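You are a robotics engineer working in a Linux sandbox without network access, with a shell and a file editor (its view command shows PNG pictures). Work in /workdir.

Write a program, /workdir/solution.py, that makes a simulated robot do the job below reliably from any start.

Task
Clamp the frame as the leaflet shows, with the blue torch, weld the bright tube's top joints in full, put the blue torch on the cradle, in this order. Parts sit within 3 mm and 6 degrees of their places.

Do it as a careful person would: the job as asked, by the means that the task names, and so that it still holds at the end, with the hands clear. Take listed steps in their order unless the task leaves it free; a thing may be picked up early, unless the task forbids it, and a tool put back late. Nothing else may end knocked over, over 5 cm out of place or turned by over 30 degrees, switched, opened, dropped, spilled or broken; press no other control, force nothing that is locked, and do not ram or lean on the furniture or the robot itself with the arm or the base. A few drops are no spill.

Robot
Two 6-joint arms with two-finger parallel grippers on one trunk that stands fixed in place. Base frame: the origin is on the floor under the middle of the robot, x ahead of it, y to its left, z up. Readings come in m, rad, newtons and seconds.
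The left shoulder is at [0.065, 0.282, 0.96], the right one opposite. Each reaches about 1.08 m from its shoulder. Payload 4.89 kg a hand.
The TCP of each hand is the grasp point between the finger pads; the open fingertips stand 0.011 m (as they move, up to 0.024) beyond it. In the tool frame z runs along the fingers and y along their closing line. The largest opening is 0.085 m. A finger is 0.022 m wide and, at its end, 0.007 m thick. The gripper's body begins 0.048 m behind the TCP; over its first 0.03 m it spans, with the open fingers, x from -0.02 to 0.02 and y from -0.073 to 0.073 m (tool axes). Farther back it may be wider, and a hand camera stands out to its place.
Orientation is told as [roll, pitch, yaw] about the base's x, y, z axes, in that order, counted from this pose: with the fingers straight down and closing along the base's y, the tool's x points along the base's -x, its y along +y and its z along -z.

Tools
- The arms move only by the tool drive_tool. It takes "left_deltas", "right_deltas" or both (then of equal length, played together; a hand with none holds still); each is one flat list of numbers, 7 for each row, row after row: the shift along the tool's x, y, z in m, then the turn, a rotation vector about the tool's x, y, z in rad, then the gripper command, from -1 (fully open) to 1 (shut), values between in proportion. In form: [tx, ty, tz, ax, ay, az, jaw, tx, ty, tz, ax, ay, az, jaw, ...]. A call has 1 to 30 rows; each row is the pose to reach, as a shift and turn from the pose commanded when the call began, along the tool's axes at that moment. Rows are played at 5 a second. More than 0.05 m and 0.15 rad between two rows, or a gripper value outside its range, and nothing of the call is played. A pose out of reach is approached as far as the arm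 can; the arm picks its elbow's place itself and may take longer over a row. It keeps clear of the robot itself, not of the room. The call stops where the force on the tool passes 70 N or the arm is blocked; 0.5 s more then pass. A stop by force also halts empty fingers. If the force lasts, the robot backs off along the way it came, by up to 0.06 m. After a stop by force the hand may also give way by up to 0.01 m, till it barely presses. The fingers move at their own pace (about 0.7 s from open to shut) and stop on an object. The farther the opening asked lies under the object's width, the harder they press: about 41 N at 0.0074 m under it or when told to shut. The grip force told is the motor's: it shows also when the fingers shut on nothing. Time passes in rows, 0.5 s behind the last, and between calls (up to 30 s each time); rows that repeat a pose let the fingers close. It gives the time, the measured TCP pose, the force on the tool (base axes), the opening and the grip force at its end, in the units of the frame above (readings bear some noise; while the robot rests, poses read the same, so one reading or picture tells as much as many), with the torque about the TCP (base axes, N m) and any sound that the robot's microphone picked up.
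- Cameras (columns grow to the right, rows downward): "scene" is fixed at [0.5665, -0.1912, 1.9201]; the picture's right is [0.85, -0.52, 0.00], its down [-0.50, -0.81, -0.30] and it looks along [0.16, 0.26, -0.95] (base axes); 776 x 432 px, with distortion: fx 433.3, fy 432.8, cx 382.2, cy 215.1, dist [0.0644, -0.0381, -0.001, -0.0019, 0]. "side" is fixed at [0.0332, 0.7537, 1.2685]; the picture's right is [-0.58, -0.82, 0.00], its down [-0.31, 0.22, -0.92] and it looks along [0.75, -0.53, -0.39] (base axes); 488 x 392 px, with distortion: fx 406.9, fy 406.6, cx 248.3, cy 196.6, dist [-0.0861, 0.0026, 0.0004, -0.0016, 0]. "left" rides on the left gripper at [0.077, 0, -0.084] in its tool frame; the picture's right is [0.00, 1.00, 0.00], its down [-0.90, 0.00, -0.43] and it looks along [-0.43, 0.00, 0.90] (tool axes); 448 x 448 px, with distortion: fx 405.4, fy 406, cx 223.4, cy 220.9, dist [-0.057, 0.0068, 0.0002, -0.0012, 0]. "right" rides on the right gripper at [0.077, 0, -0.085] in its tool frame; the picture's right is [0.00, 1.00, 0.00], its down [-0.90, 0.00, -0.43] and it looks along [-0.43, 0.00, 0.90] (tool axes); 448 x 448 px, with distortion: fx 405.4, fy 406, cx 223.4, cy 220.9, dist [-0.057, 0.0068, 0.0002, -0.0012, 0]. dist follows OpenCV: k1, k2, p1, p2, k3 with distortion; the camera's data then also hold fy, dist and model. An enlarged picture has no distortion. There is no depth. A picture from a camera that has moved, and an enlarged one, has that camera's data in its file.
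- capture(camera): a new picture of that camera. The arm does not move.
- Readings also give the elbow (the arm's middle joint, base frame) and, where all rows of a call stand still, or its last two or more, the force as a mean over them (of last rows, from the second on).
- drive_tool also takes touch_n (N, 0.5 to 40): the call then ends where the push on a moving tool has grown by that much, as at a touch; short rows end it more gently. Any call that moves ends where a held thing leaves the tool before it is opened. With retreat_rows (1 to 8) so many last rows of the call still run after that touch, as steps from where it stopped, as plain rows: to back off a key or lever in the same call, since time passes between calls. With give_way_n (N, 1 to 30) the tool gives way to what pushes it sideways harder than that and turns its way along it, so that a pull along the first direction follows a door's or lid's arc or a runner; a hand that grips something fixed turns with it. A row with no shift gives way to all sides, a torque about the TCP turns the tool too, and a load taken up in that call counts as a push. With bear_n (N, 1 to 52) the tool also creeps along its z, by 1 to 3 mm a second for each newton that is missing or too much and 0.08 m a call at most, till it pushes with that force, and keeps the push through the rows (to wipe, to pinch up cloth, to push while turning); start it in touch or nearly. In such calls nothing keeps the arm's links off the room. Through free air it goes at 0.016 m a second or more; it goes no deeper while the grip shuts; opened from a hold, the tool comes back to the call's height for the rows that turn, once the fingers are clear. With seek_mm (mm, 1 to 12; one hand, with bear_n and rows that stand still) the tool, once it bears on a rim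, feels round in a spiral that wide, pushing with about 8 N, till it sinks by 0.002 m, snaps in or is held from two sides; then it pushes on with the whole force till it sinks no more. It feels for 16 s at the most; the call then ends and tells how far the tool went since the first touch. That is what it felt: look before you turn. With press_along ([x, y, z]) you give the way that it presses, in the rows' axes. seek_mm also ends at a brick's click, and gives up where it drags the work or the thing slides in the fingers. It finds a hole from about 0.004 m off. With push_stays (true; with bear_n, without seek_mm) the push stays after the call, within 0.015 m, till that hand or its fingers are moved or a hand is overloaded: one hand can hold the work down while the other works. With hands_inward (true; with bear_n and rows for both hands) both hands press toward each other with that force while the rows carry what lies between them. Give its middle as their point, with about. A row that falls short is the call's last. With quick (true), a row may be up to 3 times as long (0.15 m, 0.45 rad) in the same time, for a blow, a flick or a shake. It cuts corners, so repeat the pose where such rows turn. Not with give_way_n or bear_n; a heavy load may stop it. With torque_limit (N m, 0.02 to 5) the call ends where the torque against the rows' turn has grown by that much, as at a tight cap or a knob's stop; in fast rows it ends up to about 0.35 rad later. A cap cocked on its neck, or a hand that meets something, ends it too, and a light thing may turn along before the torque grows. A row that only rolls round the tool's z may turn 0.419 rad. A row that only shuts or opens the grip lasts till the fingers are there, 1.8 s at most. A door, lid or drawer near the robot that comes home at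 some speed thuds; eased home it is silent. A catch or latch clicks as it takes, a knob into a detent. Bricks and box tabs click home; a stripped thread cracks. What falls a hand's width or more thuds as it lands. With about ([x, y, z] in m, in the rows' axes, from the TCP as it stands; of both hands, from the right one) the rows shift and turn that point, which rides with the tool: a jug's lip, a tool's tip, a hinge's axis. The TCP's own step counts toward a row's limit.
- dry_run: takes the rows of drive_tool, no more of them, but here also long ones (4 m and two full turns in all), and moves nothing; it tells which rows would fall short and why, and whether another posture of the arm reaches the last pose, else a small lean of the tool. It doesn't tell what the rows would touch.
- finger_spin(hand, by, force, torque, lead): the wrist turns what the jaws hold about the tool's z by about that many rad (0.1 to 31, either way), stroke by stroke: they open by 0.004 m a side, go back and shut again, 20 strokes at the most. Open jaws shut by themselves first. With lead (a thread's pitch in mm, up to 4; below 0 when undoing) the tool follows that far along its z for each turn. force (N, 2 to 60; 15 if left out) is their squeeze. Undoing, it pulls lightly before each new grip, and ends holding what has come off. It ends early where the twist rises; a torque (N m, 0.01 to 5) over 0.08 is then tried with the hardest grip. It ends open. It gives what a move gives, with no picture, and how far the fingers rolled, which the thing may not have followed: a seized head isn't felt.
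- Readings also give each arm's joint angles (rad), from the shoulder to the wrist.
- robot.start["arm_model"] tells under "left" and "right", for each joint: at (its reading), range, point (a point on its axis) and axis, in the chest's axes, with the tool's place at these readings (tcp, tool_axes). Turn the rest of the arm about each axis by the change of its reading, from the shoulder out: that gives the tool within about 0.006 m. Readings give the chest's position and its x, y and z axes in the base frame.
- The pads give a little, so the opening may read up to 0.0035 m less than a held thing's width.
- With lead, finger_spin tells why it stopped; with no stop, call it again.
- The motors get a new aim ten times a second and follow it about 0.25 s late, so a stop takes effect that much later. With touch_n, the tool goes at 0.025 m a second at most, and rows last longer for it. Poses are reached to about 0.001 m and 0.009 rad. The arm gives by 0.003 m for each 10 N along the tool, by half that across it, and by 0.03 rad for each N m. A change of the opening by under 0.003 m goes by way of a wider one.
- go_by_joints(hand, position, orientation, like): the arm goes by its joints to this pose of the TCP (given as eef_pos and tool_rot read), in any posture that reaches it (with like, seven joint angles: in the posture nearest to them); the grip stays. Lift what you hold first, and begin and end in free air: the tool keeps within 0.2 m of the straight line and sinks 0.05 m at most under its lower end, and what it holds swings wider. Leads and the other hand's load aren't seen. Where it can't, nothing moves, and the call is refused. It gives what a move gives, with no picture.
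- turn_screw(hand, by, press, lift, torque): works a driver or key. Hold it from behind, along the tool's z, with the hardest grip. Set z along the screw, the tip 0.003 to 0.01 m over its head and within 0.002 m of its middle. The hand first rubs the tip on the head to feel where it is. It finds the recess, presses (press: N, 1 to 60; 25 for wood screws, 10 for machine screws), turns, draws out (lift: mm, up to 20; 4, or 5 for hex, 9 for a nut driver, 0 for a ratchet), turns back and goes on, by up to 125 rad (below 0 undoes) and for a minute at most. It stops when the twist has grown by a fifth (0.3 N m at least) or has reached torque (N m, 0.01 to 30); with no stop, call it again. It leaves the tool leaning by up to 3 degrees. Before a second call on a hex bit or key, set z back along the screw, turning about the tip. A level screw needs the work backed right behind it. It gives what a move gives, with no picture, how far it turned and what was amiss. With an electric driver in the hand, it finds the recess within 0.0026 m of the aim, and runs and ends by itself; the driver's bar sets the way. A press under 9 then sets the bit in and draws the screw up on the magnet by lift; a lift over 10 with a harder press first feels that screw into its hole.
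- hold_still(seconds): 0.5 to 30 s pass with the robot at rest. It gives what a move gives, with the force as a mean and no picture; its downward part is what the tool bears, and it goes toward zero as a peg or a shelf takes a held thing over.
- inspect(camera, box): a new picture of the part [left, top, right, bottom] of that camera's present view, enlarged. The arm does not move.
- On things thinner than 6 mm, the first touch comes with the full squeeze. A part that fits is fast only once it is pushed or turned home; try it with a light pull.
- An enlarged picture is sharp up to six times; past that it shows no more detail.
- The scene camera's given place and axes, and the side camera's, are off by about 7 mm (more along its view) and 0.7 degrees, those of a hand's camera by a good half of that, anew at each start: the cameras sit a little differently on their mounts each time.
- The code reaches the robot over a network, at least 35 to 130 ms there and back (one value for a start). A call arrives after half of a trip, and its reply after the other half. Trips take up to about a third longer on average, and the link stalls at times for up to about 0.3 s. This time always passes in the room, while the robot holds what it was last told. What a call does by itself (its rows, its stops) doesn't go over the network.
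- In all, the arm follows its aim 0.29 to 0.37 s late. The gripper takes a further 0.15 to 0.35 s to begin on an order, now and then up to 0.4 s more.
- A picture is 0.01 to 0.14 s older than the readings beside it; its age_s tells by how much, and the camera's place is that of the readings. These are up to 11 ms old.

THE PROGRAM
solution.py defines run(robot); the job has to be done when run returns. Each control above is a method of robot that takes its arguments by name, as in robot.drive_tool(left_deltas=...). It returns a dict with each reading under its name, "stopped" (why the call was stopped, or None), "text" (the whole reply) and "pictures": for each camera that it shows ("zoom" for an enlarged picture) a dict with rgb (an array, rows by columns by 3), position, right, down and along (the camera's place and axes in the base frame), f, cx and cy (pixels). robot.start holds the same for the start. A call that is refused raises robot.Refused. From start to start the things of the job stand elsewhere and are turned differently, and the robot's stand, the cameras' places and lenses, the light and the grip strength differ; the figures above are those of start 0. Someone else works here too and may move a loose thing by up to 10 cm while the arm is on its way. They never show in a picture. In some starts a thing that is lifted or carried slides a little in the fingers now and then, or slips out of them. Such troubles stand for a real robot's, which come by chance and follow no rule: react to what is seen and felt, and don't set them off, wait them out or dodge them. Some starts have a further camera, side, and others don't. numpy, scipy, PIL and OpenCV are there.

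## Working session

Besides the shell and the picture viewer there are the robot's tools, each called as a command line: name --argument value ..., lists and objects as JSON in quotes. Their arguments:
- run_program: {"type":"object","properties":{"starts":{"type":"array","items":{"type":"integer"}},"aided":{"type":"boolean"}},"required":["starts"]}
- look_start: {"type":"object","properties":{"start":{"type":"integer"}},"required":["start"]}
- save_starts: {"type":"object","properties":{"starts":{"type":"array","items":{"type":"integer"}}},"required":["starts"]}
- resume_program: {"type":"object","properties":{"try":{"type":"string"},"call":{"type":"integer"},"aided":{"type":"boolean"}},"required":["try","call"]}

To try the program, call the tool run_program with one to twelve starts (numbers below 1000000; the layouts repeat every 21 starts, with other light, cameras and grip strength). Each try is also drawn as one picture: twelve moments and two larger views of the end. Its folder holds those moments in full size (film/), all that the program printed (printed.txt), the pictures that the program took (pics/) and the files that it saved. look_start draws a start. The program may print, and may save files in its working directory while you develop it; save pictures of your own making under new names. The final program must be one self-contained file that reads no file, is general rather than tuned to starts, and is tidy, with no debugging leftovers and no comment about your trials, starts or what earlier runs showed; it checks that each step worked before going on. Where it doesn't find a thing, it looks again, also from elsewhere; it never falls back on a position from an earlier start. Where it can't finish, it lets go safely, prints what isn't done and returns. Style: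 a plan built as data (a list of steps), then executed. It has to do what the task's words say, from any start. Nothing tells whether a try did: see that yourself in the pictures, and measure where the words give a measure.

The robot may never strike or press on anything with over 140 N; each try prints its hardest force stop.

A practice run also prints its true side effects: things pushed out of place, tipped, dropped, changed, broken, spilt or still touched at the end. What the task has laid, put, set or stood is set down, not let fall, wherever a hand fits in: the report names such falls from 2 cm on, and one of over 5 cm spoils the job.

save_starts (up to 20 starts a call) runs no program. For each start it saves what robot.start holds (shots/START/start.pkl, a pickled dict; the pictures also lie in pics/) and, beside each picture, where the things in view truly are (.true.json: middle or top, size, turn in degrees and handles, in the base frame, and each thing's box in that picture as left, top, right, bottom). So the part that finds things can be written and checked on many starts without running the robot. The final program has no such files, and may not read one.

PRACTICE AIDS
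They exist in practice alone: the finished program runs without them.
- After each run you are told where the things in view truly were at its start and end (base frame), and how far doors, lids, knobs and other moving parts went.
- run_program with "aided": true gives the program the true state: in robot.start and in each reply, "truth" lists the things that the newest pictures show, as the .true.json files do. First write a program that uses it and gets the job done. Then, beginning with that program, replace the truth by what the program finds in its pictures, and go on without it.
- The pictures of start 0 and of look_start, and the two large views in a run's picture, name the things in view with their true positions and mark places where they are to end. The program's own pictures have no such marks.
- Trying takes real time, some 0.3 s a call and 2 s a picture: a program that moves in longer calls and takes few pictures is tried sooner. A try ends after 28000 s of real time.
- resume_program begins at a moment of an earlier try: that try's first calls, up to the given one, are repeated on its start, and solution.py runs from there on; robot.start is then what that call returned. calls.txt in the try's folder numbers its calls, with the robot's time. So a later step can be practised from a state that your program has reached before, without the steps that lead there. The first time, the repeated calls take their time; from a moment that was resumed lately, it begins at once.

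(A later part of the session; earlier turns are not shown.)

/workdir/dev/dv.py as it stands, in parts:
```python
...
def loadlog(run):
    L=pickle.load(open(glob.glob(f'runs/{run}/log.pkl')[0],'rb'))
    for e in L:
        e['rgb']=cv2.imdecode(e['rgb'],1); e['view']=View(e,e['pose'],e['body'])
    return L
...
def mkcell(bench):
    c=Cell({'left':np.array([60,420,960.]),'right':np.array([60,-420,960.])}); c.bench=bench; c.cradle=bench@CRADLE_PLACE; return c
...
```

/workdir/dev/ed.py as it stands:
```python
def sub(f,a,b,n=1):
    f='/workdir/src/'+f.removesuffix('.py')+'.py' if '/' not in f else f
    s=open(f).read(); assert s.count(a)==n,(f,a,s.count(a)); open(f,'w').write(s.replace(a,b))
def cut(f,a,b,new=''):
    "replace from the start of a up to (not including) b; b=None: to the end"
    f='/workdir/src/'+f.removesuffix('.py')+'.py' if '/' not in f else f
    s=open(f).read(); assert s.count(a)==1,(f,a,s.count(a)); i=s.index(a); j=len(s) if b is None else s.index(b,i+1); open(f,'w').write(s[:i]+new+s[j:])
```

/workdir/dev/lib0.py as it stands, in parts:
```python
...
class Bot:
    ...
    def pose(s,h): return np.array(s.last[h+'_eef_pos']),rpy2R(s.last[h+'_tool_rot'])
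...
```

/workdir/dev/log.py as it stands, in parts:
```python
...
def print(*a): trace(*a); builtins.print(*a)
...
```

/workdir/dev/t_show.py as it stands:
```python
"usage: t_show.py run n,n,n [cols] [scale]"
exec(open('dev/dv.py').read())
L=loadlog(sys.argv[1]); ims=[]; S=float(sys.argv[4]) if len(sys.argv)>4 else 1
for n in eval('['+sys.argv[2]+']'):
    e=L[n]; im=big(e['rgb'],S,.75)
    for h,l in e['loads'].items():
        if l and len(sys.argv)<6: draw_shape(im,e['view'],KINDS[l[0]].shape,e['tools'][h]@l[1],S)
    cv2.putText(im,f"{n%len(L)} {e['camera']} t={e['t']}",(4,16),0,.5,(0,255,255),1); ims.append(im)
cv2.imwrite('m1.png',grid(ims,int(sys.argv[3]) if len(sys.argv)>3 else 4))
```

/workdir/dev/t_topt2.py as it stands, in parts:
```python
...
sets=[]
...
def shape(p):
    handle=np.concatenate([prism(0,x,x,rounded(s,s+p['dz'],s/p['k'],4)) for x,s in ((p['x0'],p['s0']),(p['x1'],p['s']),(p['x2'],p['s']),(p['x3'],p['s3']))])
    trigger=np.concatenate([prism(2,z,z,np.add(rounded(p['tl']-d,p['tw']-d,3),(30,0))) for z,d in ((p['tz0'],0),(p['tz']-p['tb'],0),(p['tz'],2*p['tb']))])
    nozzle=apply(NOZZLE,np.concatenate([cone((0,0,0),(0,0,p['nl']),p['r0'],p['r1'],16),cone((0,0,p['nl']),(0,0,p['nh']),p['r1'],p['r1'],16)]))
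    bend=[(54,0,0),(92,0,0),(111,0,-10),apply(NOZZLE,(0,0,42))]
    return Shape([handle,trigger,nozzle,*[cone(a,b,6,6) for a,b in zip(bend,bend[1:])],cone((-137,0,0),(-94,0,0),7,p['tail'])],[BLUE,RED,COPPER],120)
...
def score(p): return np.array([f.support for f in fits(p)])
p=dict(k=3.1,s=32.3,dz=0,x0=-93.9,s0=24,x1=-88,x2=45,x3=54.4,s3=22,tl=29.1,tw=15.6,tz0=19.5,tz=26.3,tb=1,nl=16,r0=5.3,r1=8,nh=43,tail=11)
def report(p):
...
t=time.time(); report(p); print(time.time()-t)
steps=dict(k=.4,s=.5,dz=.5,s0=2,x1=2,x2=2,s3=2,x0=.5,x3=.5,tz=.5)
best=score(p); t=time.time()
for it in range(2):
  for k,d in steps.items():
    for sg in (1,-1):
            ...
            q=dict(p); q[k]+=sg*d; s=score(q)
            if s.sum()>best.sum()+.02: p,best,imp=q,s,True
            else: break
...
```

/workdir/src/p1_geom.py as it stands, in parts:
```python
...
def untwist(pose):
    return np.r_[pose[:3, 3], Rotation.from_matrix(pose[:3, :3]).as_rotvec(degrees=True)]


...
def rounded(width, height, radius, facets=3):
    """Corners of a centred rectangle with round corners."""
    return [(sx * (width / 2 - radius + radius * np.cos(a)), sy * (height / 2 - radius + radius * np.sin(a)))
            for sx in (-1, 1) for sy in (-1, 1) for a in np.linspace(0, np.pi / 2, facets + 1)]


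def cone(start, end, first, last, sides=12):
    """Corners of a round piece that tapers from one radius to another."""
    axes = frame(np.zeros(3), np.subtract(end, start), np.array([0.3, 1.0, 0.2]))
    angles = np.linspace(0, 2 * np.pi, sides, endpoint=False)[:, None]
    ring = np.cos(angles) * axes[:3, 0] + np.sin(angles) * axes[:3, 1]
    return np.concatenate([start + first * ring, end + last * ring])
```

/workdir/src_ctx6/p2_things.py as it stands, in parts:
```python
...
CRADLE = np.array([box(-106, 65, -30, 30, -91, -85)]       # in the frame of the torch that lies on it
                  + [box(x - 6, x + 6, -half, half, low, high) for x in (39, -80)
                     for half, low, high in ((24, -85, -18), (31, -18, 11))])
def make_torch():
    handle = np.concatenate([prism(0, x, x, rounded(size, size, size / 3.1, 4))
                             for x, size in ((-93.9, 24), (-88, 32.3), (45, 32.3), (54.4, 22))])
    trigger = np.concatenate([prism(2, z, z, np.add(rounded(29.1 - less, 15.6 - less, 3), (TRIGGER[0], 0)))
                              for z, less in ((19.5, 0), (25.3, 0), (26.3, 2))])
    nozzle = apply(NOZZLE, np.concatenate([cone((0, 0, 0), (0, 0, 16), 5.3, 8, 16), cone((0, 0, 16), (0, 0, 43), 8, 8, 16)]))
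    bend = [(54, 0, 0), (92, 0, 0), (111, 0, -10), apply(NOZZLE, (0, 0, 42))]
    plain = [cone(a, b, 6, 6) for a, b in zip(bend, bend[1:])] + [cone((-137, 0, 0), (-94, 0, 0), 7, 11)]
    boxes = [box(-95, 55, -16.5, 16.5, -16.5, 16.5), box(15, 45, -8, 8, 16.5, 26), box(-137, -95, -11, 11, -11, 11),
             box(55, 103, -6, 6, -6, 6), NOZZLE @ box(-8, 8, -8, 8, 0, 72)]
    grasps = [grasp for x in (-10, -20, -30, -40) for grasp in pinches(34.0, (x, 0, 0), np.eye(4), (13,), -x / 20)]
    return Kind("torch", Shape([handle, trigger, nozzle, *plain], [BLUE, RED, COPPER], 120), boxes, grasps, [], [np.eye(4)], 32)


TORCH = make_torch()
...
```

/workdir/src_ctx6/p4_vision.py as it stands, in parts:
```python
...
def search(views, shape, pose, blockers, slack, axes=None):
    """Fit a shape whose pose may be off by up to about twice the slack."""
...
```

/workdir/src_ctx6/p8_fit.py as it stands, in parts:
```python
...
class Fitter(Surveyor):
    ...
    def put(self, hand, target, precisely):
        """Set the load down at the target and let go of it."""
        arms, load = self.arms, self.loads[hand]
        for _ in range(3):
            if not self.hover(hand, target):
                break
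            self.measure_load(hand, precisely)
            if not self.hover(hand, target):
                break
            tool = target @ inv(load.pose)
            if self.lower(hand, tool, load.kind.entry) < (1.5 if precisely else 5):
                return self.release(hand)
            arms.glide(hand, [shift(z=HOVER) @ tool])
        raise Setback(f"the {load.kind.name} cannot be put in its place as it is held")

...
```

View /workdir/m1.png

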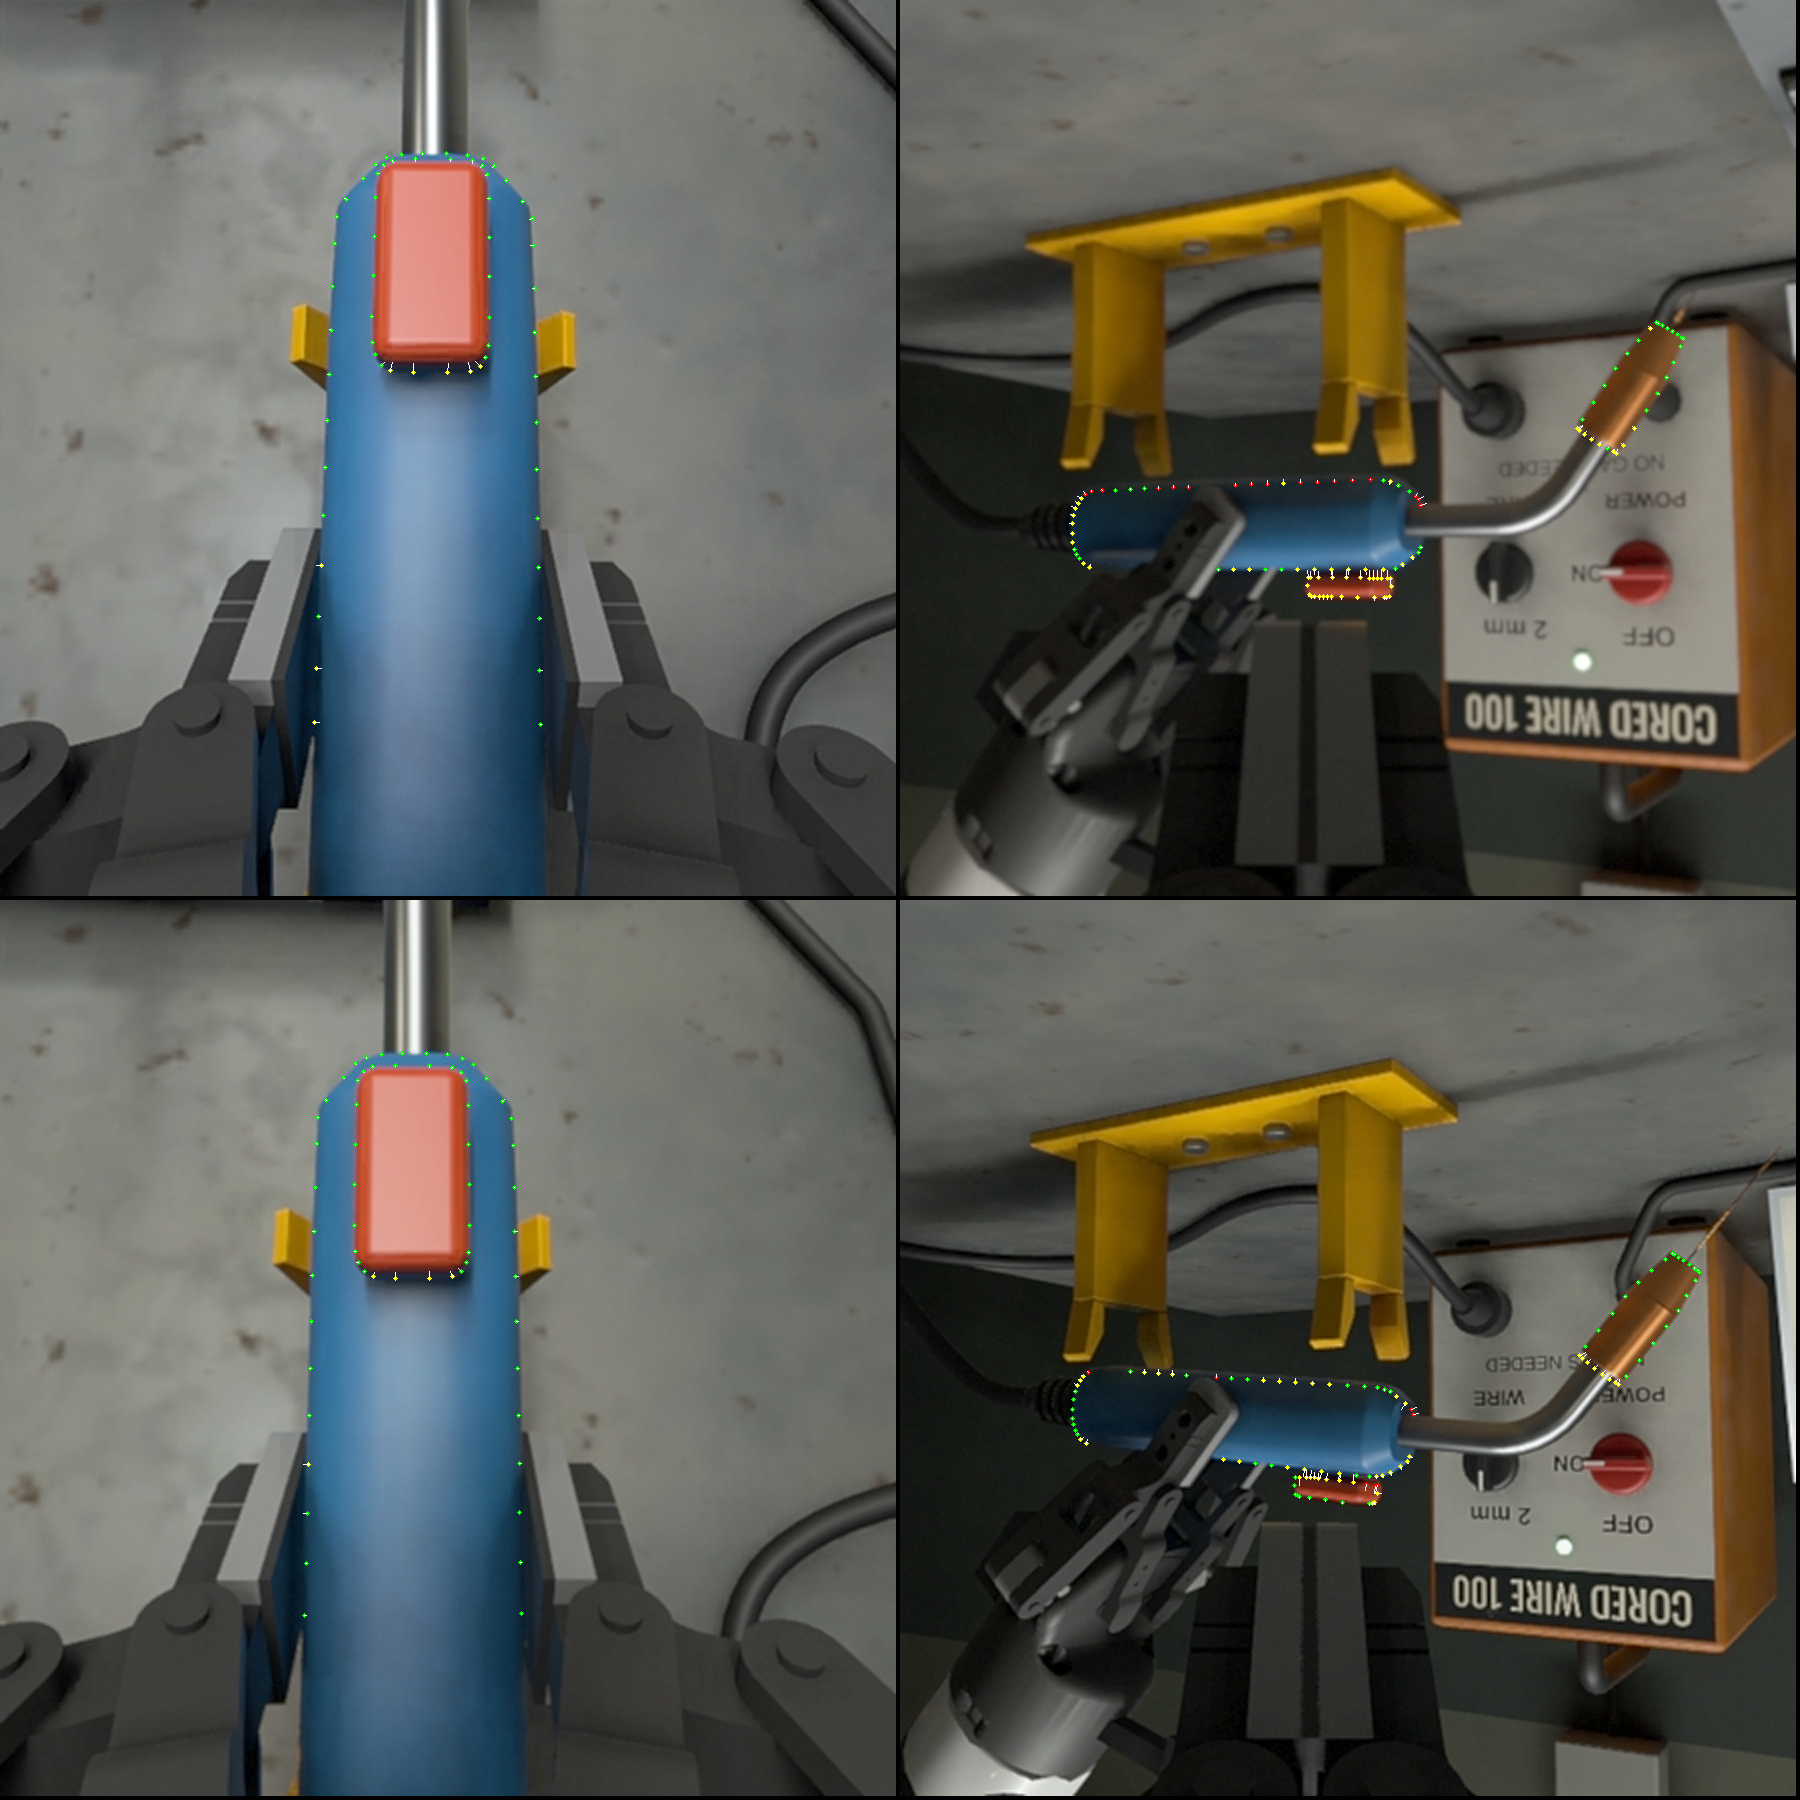

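```bash
cd /workdir && sed -n 242,268p runs/022_start6/trace.txt | cut -c1-220; sed -n 193,210p runs/022_start5/trace.txt | cut -c1-220
```

```text
== 12 weld the left joint   call 388 view 143 t 892 real 1538
  load 2 0.82 593 [-0.56  0.46 -0.22  0.32  0.31 -0.09] [0.1  0.27 0.17 0.17 0.08 0.31]
   off aim left [ 0.11 -0.02 -2.07 -0.01  0.03  0.19] [ 0.68  0.3   0.67  0.09  0.04 -0.13] [0.1 0.5 0.6] 914.8
  nozzle 2 0.63 [-0.33  0.52 -0.32  0.27  0.21 -0.17]
   off aim left [-0.1   0.6   1.7  -0.11 -0.11  0.17] [ 0.76  0.29 -0.78  0.08  0.06  0.  ] [-0.2  0.4  0. ] 920.8
   off aim left [-1.86 -0.36 -0.63 -0.32  0.08 -0.08] [ 0.6   0.83  0.77 -0.02 -0.04  0.16] [ 0.2 -0.4 -2.2] 927.9
  slid 0 118 1860 1840
  start [-16.51  -2.82  10.96] -14.88 [ 0.    0.    0.    4.19 -7.25 59.9 ] [-0.2  0.4  1.4]
   [drive_tool t=941.5] heard: click, click
  slid 0 108 1630 1622
  passed 2 False
  bead 1 ([], np.False_) 150
== 13 weld the right joint   call 411 view 151 t 955 real 1689
   off aim left [ 1.7  -1.7   0.2  -0.4  -0.17  0.4 ] [-0.66  0.2   0.4   0.09  0.16 -0.18] [ 0.2  1.  -0.5] 961.9
   off aim left [ 1.12  1.54 -0.76  0.07  0.09 -0.08] [ 0.53 -0.99  0.53 -0.19  0.04  0.11] [ 0.5 -0.3 -0.5] 967.4
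  load 2 0.75 618 [-0.64  0.   -0.1   0.25  0.52  0.22] [0.1  0.28 0.17 0.18 0.08 0.32]
  nozzle 2 0.58 [-0.15  0.3  -0.03  0.14  0.19 -0.06]
  slid 0 37 1288 1309
  start [-15.4   -0.86  11.82] -14.88 [ 0.  0.  0.  0.  0. 60.] [0.4 1.  0.8]
   [drive_tool t=1007.2] heard: click, click
  slid 0 32 1213 1241
  passed 4 False
  bead -1 ([], np.False_) 158
== 14 lay the torch on its cradle   call 436 view 159 t 1022 real 1841
  load 2 0.54 477 [-1.01 -0.39 -0.1  -0.53  4.65  0.02] [0.11 0.26 0.17 0.34 0.12 0.24]
  above [0.01 0.22 0.08] [-0.11 -0.25 32.13] [-0.5  0.5 -3.9]
  lowered True [ 0.02 -0.16 -0.12] [-0.31 -0.25  1.73] [-1.  -0.3 -0.8] [0.14, 0.06, -0.16]
== 13 weld the right joint   call 298 view 109 t 698 real 1215
   off aim left [ 3.3  -0.5  -0.5   0.11  0.11  0.17] [-1.45 -0.7   0.41 -0.03 -0.03 -0.13] [ 0.  -0.5 -0.7] 704.4
   off aim left [ 0.7   1.62 -1.78  0.12 -0.01  0.05] [ 0.86 -1.06  0.07  0.05  0.05 -0.01] [-0.7  1.1 -0.1] 710.2
  load 2 0.62 500 [-0.36 -0.08  0.06 -0.13  0.24 -0.13] [0.11 0.33 0.2  0.26 0.1  0.39]
   off aim left [-1.74  1.75  0.13 -0.13  0.14 -0.13] [ 1.35  0.08 -1.18  0.13  0.05  0.02] [-0.9  0.2 -0.6] 722.9
  nozzle 2 0.61 [-0.01  0.4  -0.08  0.14  0.19  0.05]
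   off aim left [ 1.28 -0.83  1.96  0.1   0.26 -0.04] [-0.69 -0.11 -1.08  0.06  0.01  0.01] [-0.2  0.9  0.8] 734.5
  slid 0 67 792 789
  start [-16.42   0.17  12.6 ] -14.88 [ 0.  0.  0.  0.  0. 75.] [-0.1  0.2  1.3]
   [drive_tool t=748.0] heard: click, click
  slid 0 68 1360 1388
  passed 4 False
   off aim left [-0.5  -1.6  -2.9   0.12 -0.4   0.17] [ 0.22  0.53  0.28  0.03  0.37 -0.03] [ 0.   0.2 -0.2] 754.5
   off aim left [-0.92  0.39  3.07 -0.02  0.08 -0.12] [-0.14 -0.59 -1.75  0.11  0.09  0.09] [ 0.7  1.  -0.6] 760.8
  bead -1 ([], np.True_) 116
Not done: a sound weld; part of this bead is dull brown, which no further pass mends
== 14 lay the torch on its cradle   call 322 view 117 t 761 real 1362
   off aim left [ 1.8  -1.5  -0.7  -0.11 -0.29  0.11] [-0.78 -0.32  0.4   0.1   0.15  0.01] [0.2 0.6 0.1] 765.5
```

```bash
cd /workdir && python3 - <<'E'
s=open('dev/t_topt2.py').read()
s=s.replace("""(30,0))) for z,d in ((p['tz0'],0),(p['tz']-p['tb'],0),(p['tz'],2*p['tb']))])""","""(p['tx'],0))) for z,d in ((p['tz0'],2*p['bb']),(p['tz0']+p['bb'],0),(p['tz']-p['tb'],0),(p['tz'],2*p['tb']))])""")
s=s.replace("tz0=19.5,tz=26.3,tb=1,","tz0=17,bb=2,tx=30,tz=26.3,tb=1.5,").replace("nh=43","nh=42")
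s=s.replace("steps=dict(k=.4,s=.5,dz=.5,s0=2,x1=2,x2=2,s3=2,x0=.5,x3=.5,tz=.5)","steps=dict(tz0=.7,bb=.7,tx=.4,tl=.5,tw=.4,tz=.4,tb=.5,nh=.7,nl=2,r0=.3,r1=.2,k=.3,s=.3,dz=.4,s0=1.5,x1=1.5,x2=1.5,s3=1.5,x0=.4,x3=.4)")
s=s.replace("    del L\n","""    del L
    for k in (1,2,3,4):
        n,v,T,bl=sets[-k]; sets[-k]=(n,v,search(v,TORCH.shape,T,bl,(2,.5,2,.7,3,.7),T).pose if n=='hg' else T,bl)
""").replace("range(2):\n  for k","range(3):\n  for k").replace(".sum()+.02",".sum()+.01")
open('dev/t_topt2.py','w').write(s)
E
timeout 570 python3 -u dev/t_topt2.py | tail -20
```

```text
2.722107410430908
{'k': 3.1, 's': 32.3, 'dz': 0, 'x0': -94.3, 's0': 25.5, 'x1': -86.5, 'x2': 45, 'x3': 54.8, 's3': 22, 'tl': 29.1, 'tw': 16.0, 'tz0': 17, 'bb': 2, 'tx': 30, 'tz': 26.7, 'tb': 1.5, 'nl': 14, 'r0': 5.3, 'r1': 8.2, 'nh': 42, 'tail': 11} [0.78 0.81 0.78 0.76 0.8  0.75 0.72 0.73 0.8  0.64 0.66 0.54 0.8  0.78 0.77 0.58] 114.64908218383789
{'k': 3.1, 's': 32.3, 'dz': 0, 'x0': -94.3, 's0': 25.5, 'x1': -86.5, 'x2': 45, 'x3': 54.8, 's3': 22, 'tl': 29.1, 'tw': 16.0, 'tz0': 17, 'bb': 2.7, 'tx': 30, 'tz': 26.7, 'tb': 1.5, 'nl': 16, 'r0': 5.6, 'r1': 8.2, 'nh': 42, 'tail': 11} [0.78 0.82 0.8  0.76 0.79 0.75 0.73 0.72 0.8  0.66 0.66 0.54 0.79 0.8  0.77 0.58] 225.68076038360596
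{'k': 3.1, 's': 32.3, 'dz': 0, 'x0': -94.3, 's0': 25.5, 'x1': -86.5, 'x2': 45, 'x3': 54.8, 's3': 22, 'tl': 29.1, 'tw': 16.0, 'tz0': 17, 'bb': 2.7, 'tx': 30, 'tz': 26.7, 'tb': 1.5, 'nl': 16, 'r0': 5.6, 'r1': 8.2, 'nh': 42, 'tail': 11} [0.78 0.82 0.8  0.76 0.79 0.75 0.73 0.72 0.8  0.66 0.66 0.54 0.79 0.8  0.77 0.58] 338.51332902908325
ex 0.78 933 [-0.1  -0.39 -0.38 -1.37  0.13  0.31]
w1 0.82 979 [-0.4   0.58  1.36  0.33 -0.19 -0.18]
w2 0.8 914 [-0.01 -0.22 -0.13 -0.09  0.1  -0.17]
hg 0.76 666 [-0.31 -0.22  0.06 -0.16 -0.14  0.3 ]
ex 0.79 895 [ 0.23 -0.87 -0.1  -1.43  0.12  0.34]
w1 0.75 927 [-0.66 -0.17 -0.36  0.1  -0.4  -0.03]
w2 0.73 916 [-1.21 -0.72  0.76  0.01 -0.04 -0.07]
hg 0.72 637 [-0.11 -0.08 -0.03 -0.22  0.   -0.01]
ex 0.8 929 [ 0.22 -0.32 -0.45 -1.44  0.04  0.42]
w1 0.66 1005 [-0.43 -0.34  0.03 -0.12 -0.11  0.03]
w2 0.66 907 [-0.57 -0.58 -0.43 -0.57 -0.37  0.21]
hg 0.54 810 [-0.2  -0.14 -0.15 -0.31 -0.14  0.21]
ex 0.79 941 [ 0.46  0.08 -0.3  -1.39  0.07  0.31]
w1 0.8 996 [-0.6   0.04  0.32  0.51 -0.12 -0.32]
w2 0.77 1000 [-0.24  0.04 -0.03 -0.14 -0.19 -0.07]
hg 0.58 811 [ 0.17 -0.13 -0.05 -0.32  0.04  0.12]
```

```bash
cd /workdir && timeout 200 python3 -u dev/t_show.py 022_start6 '145,146,147,150,153,154,155,158,160,162,164,194' 4 1 x
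```

```text
(no output)
```

View /workdir/m1.png

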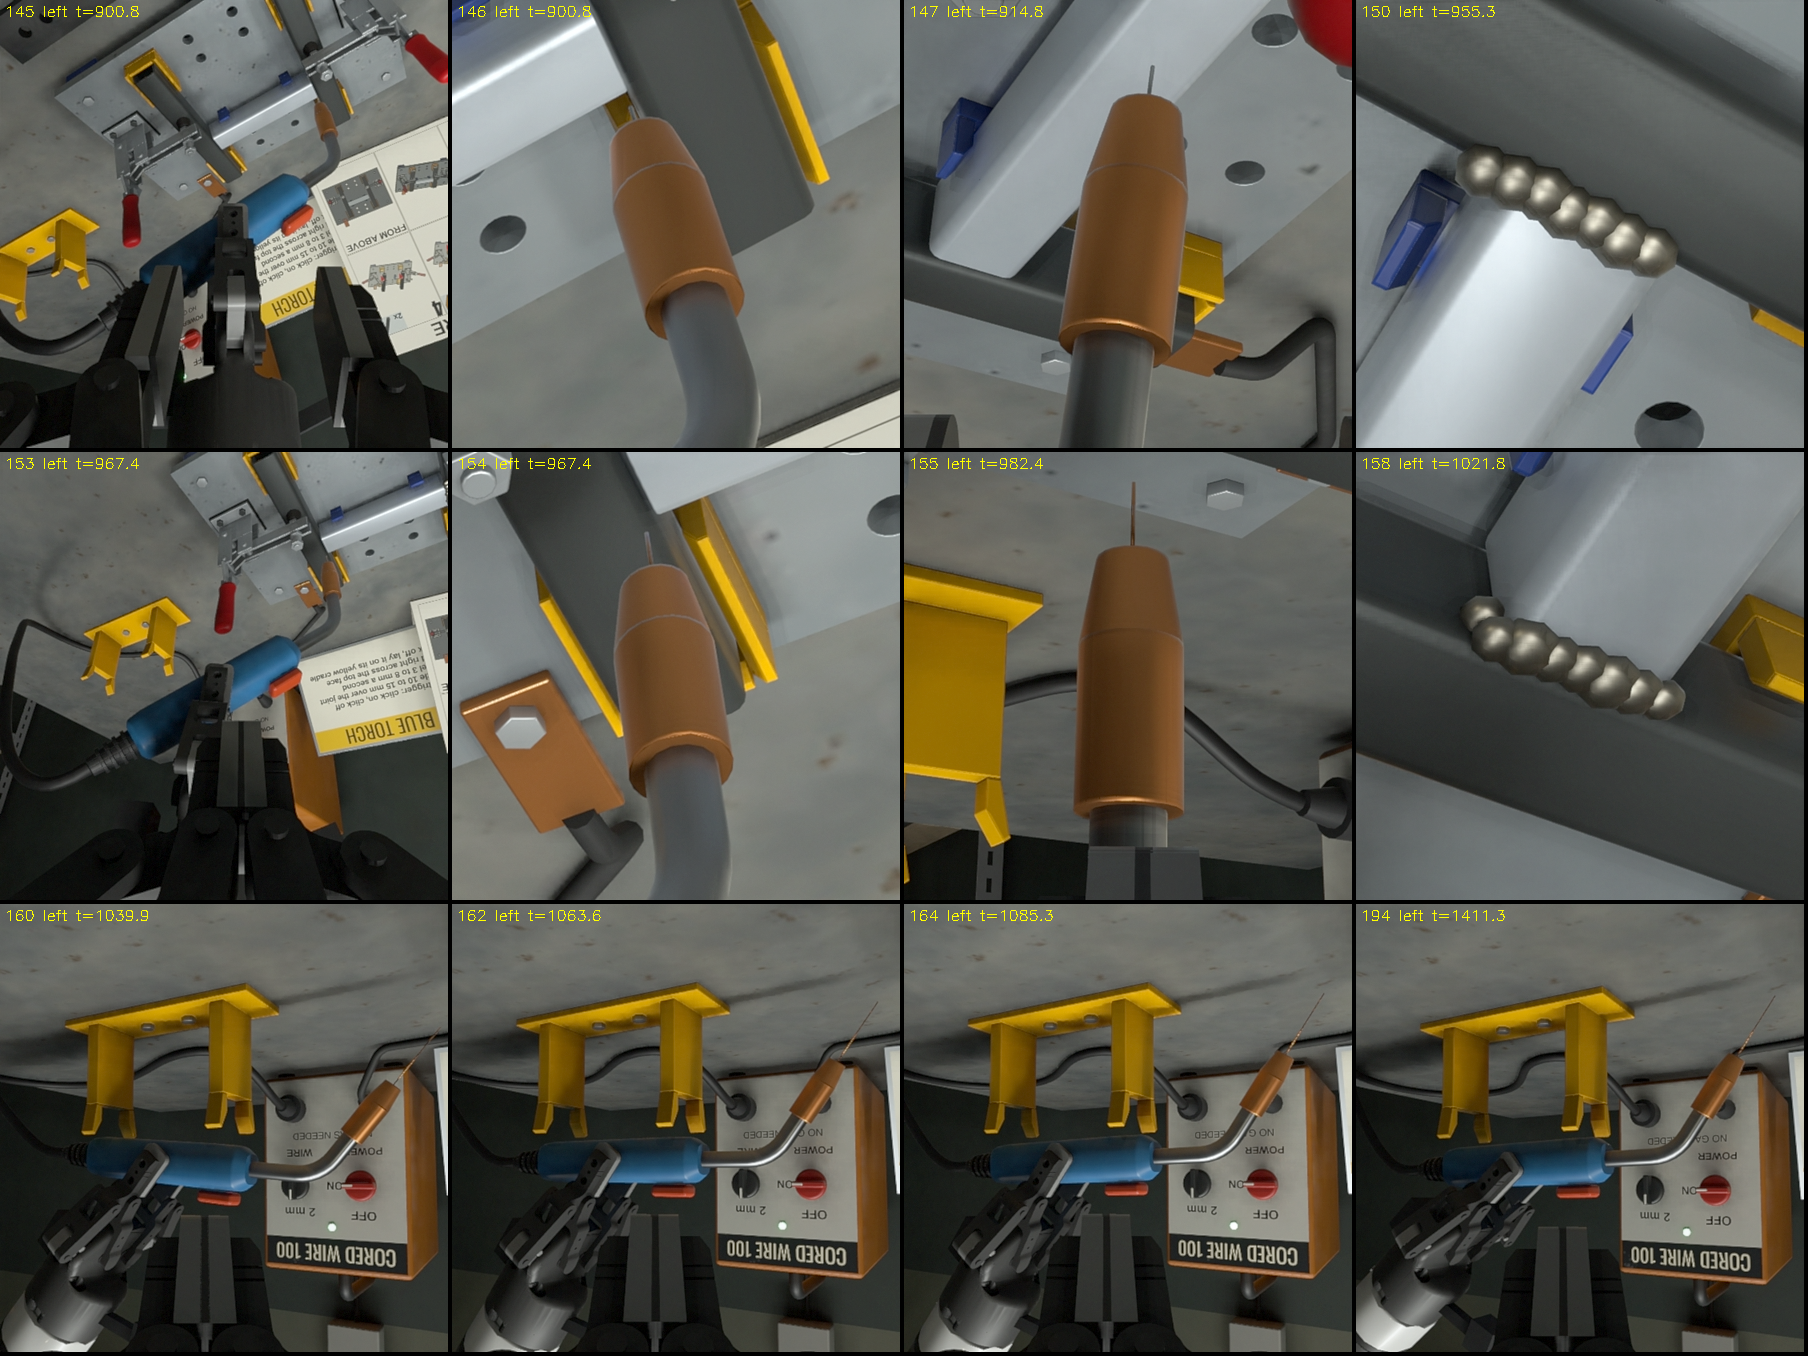

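```bash
cd /workdir && python3 - <<'E'
exec(open('dev/ed.py').read())
# shape
sub('p2_things','((-93.9, 24), (-88, 32.3), (45, 32.3), (54.4, 22))','((-94.3, 25.5), (-86.5, 32.3), (45, 32.3), (54.8, 22))')
sub('p2_things','rounded(29.1 - less, 15.6 - less, 3)','rounded(29.1 - less, 16 - less, 3)')
sub('p2_things','((19.5, 0), (25.3, 0), (26.3, 2))','((17, 5.4), (19.7, 0), (25.2, 0), (26.7, 3))')
sub('p2_things','cone((0, 0, 0), (0, 0, 16), 5.3, 8, 16), cone((0, 0, 16), (0, 0, 43), 8, 8, 16)','cone((0, 0, 0), (0, 0, 16), 5.6, 8.2, 16), cone((0, 0, 16), (0, 0, 42), 8.2, 8.2, 16)')
E
cat > dev/t_x.py <<'E'
exec(open('dev/dv.py').read())
np.set_printoptions(precision=2)
for run,ex in (('022_start1',112),('022_start3',105),('022_start3',131),('022_start5',98),('022_start6',140)):
    L=loadlog(run); b=L[ex]['bench']; c=mkcell(b); bl=c.cradle@CRADLE
    t=[t for e in L[:ex+2] for t in e['truth'] or [] if 'torch' in t['name']][-1]
    T=[p for k,p,d in L[ex]['loose'] if k=='torch'][0]
    print(run,'bench',untwist(b),'truth',t['centre'],t['yaw'],'scene',untwist(T))
    for slack in ((2,2,1,1,.5,.5),(2,2,1,.1,.1,.5),(2,2,.3,.03,.03,.5)):
        f=search([L[n]['view'] for n in (ex,ex+1)],TORCH.shape,T,bl,slack,T); print('   ',slack,round(f.support,2),f.pose[:3,3],Rotation.from_matrix(f.pose[:3,:3]).as_euler('xyz',degrees=True))
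E
timeout 300 python3 -u dev/t_x.py
```

```text
Traceback (most recent call last):
  File "/workdir/dev/t_x.py", line 7, in <module>
    print(run,'bench',untwist(b),'truth',t['centre'],t['yaw'],'scene',untwist(T))
                                                     ~^^^^^^^
KeyError: 'yaw'
```

```bash
cd /workdir && sed -i "s/t\['centre'\],t\['yaw'\]/{k:v for k,v in t.items() if k!='box'}/" dev/t_x.py && timeout 300 python3 -u dev/t_x.py
```

```text
022_start1 bench [844.82  50.08 771.99   0.     0.     0.02] truth {'name': 'blue torch trigger', 'centre': [0.925, -0.29, 0.853], 'moves': 'slides', 'axis': [0.0, 0.0, -1.0], 'now': -0.0, 'shut_open': [0.0, 0.005]} scene [ 924.61 -319.8   831.01   -0.03    0.11   89.9 ]
    (2, 2, 1, 1, 0.5, 0.5) 0.78 [ 925.31 -319.99  830.64] [-1.33  0.15 90.3 ]
    (2, 2, 1, 0.1, 0.1, 0.5) 0.74 [ 925.4  -319.95  830.56] [-0.05  0.13 89.99]
    (2, 2, 0.3, 0.03, 0.03, 0.5) 0.73 [ 925.32 -320.01  830.66] [ 0.04  0.09 89.98]
022_start3 bench [844.85   0.11 771.99   0.     0.    -0.07] truth {'name': 'blue torch trigger', 'centre': [0.925, -0.34, 0.853], 'moves': 'slides', 'axis': [0.0, 0.0, -1.0], 'now': -0.0, 'shut_open': [0.0, 0.005]} scene [ 924.27 -370.    831.02   -0.02    0.09   89.88]
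    (2, 2, 1, 1, 0.5, 0.5) 0.79 [ 925.25 -369.78  830.91] [-1.53  0.12 90.28]
    (2, 2, 1, 0.1, 0.1, 0.5) 0.74 [ 925.35 -369.72  830.81] [-0.06  0.12 89.96]
    (2, 2, 0.3, 0.03, 0.03, 0.5) 0.73 [ 925.29 -369.74  830.87] [ 0.04  0.08 89.96]
022_start3 bench [844.85   0.11 771.99   0.     0.    -0.07] truth {'name': 'blue torch trigger', 'centre': [0.925, -0.339, 0.853], 'moves': 'slides', 'axis': [0.0, 0.0, -1.0], 'now': -0.0, 'shut_open': [0.0, 0.005]} scene [ 924.82 -369.28  831.92   -0.75   -1.02   90.41]
    (2, 2, 1, 1, 0.5, 0.5) 0.78 [ 925.28 -369.66  831.46] [-1.69  0.19 90.28]
    (2, 2, 1, 0.1, 0.1, 0.5) 0.77 [ 925.48 -369.75  831.22] [-1.17 -0.   90.32]
    (2, 2, 0.3, 0.03, 0.03, 0.5) 0.75 [ 925.43 -369.88  831.3 ] [-1.13 -0.15 90.43]
022_start5 bench [844.8   49.97 771.93   0.     0.     0.01] truth {'name': 'blue torch trigger', 'centre': [0.925, -0.29, 0.853], 'moves': 'slides', 'axis': [0.0, 0.0, -1.0], 'now': -0.0, 'shut_open': [0.0, 0.005]} scene [ 924.83 -320.14  830.95   -0.04    0.1    89.96]
    (2, 2, 1, 1, 0.5, 0.5) 0.8 [ 925.16 -319.81  830.5 ] [-1.58  0.06 90.45]
    (2, 2, 1, 0.1, 0.1, 0.5) 0.75 [ 925.18 -319.72  830.44] [-0.07  0.1  90.04]
    (2, 2, 0.3, 0.03, 0.03, 0.5) 0.74 [ 925.04 -319.78  830.6 ] [ 0.02  0.09 89.99]
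022_start6 bench [845.09  99.95 771.7    0.     0.     0.01] truth {'name': 'blue torch trigger', 'centre': [0.925, -0.24, 0.853], 'moves': 'slides', 'axis': [0.0, 0.0, -1.0], 'now': -0.0, 'shut_open': [0.0, 0.005]} scene [ 925.03 -268.94  830.7    -0.01   -0.09   90.42]
    (2, 2, 1, 1, 0.5, 0.5) 0.79 [ 925.06 -269.58  830.39] [-1.4   0.06 90.33]
    (2, 2, 1, 0.1, 0.1, 0.5) 0.76 [ 925.1  -269.56  830.35] [-0.16  0.02 90.11]
    (2, 2, 0.3, 0.03, 0.03, 0.5) 0.75 [ 925.11 -269.61  830.37] [-0.07 -0.04 90.14]
```

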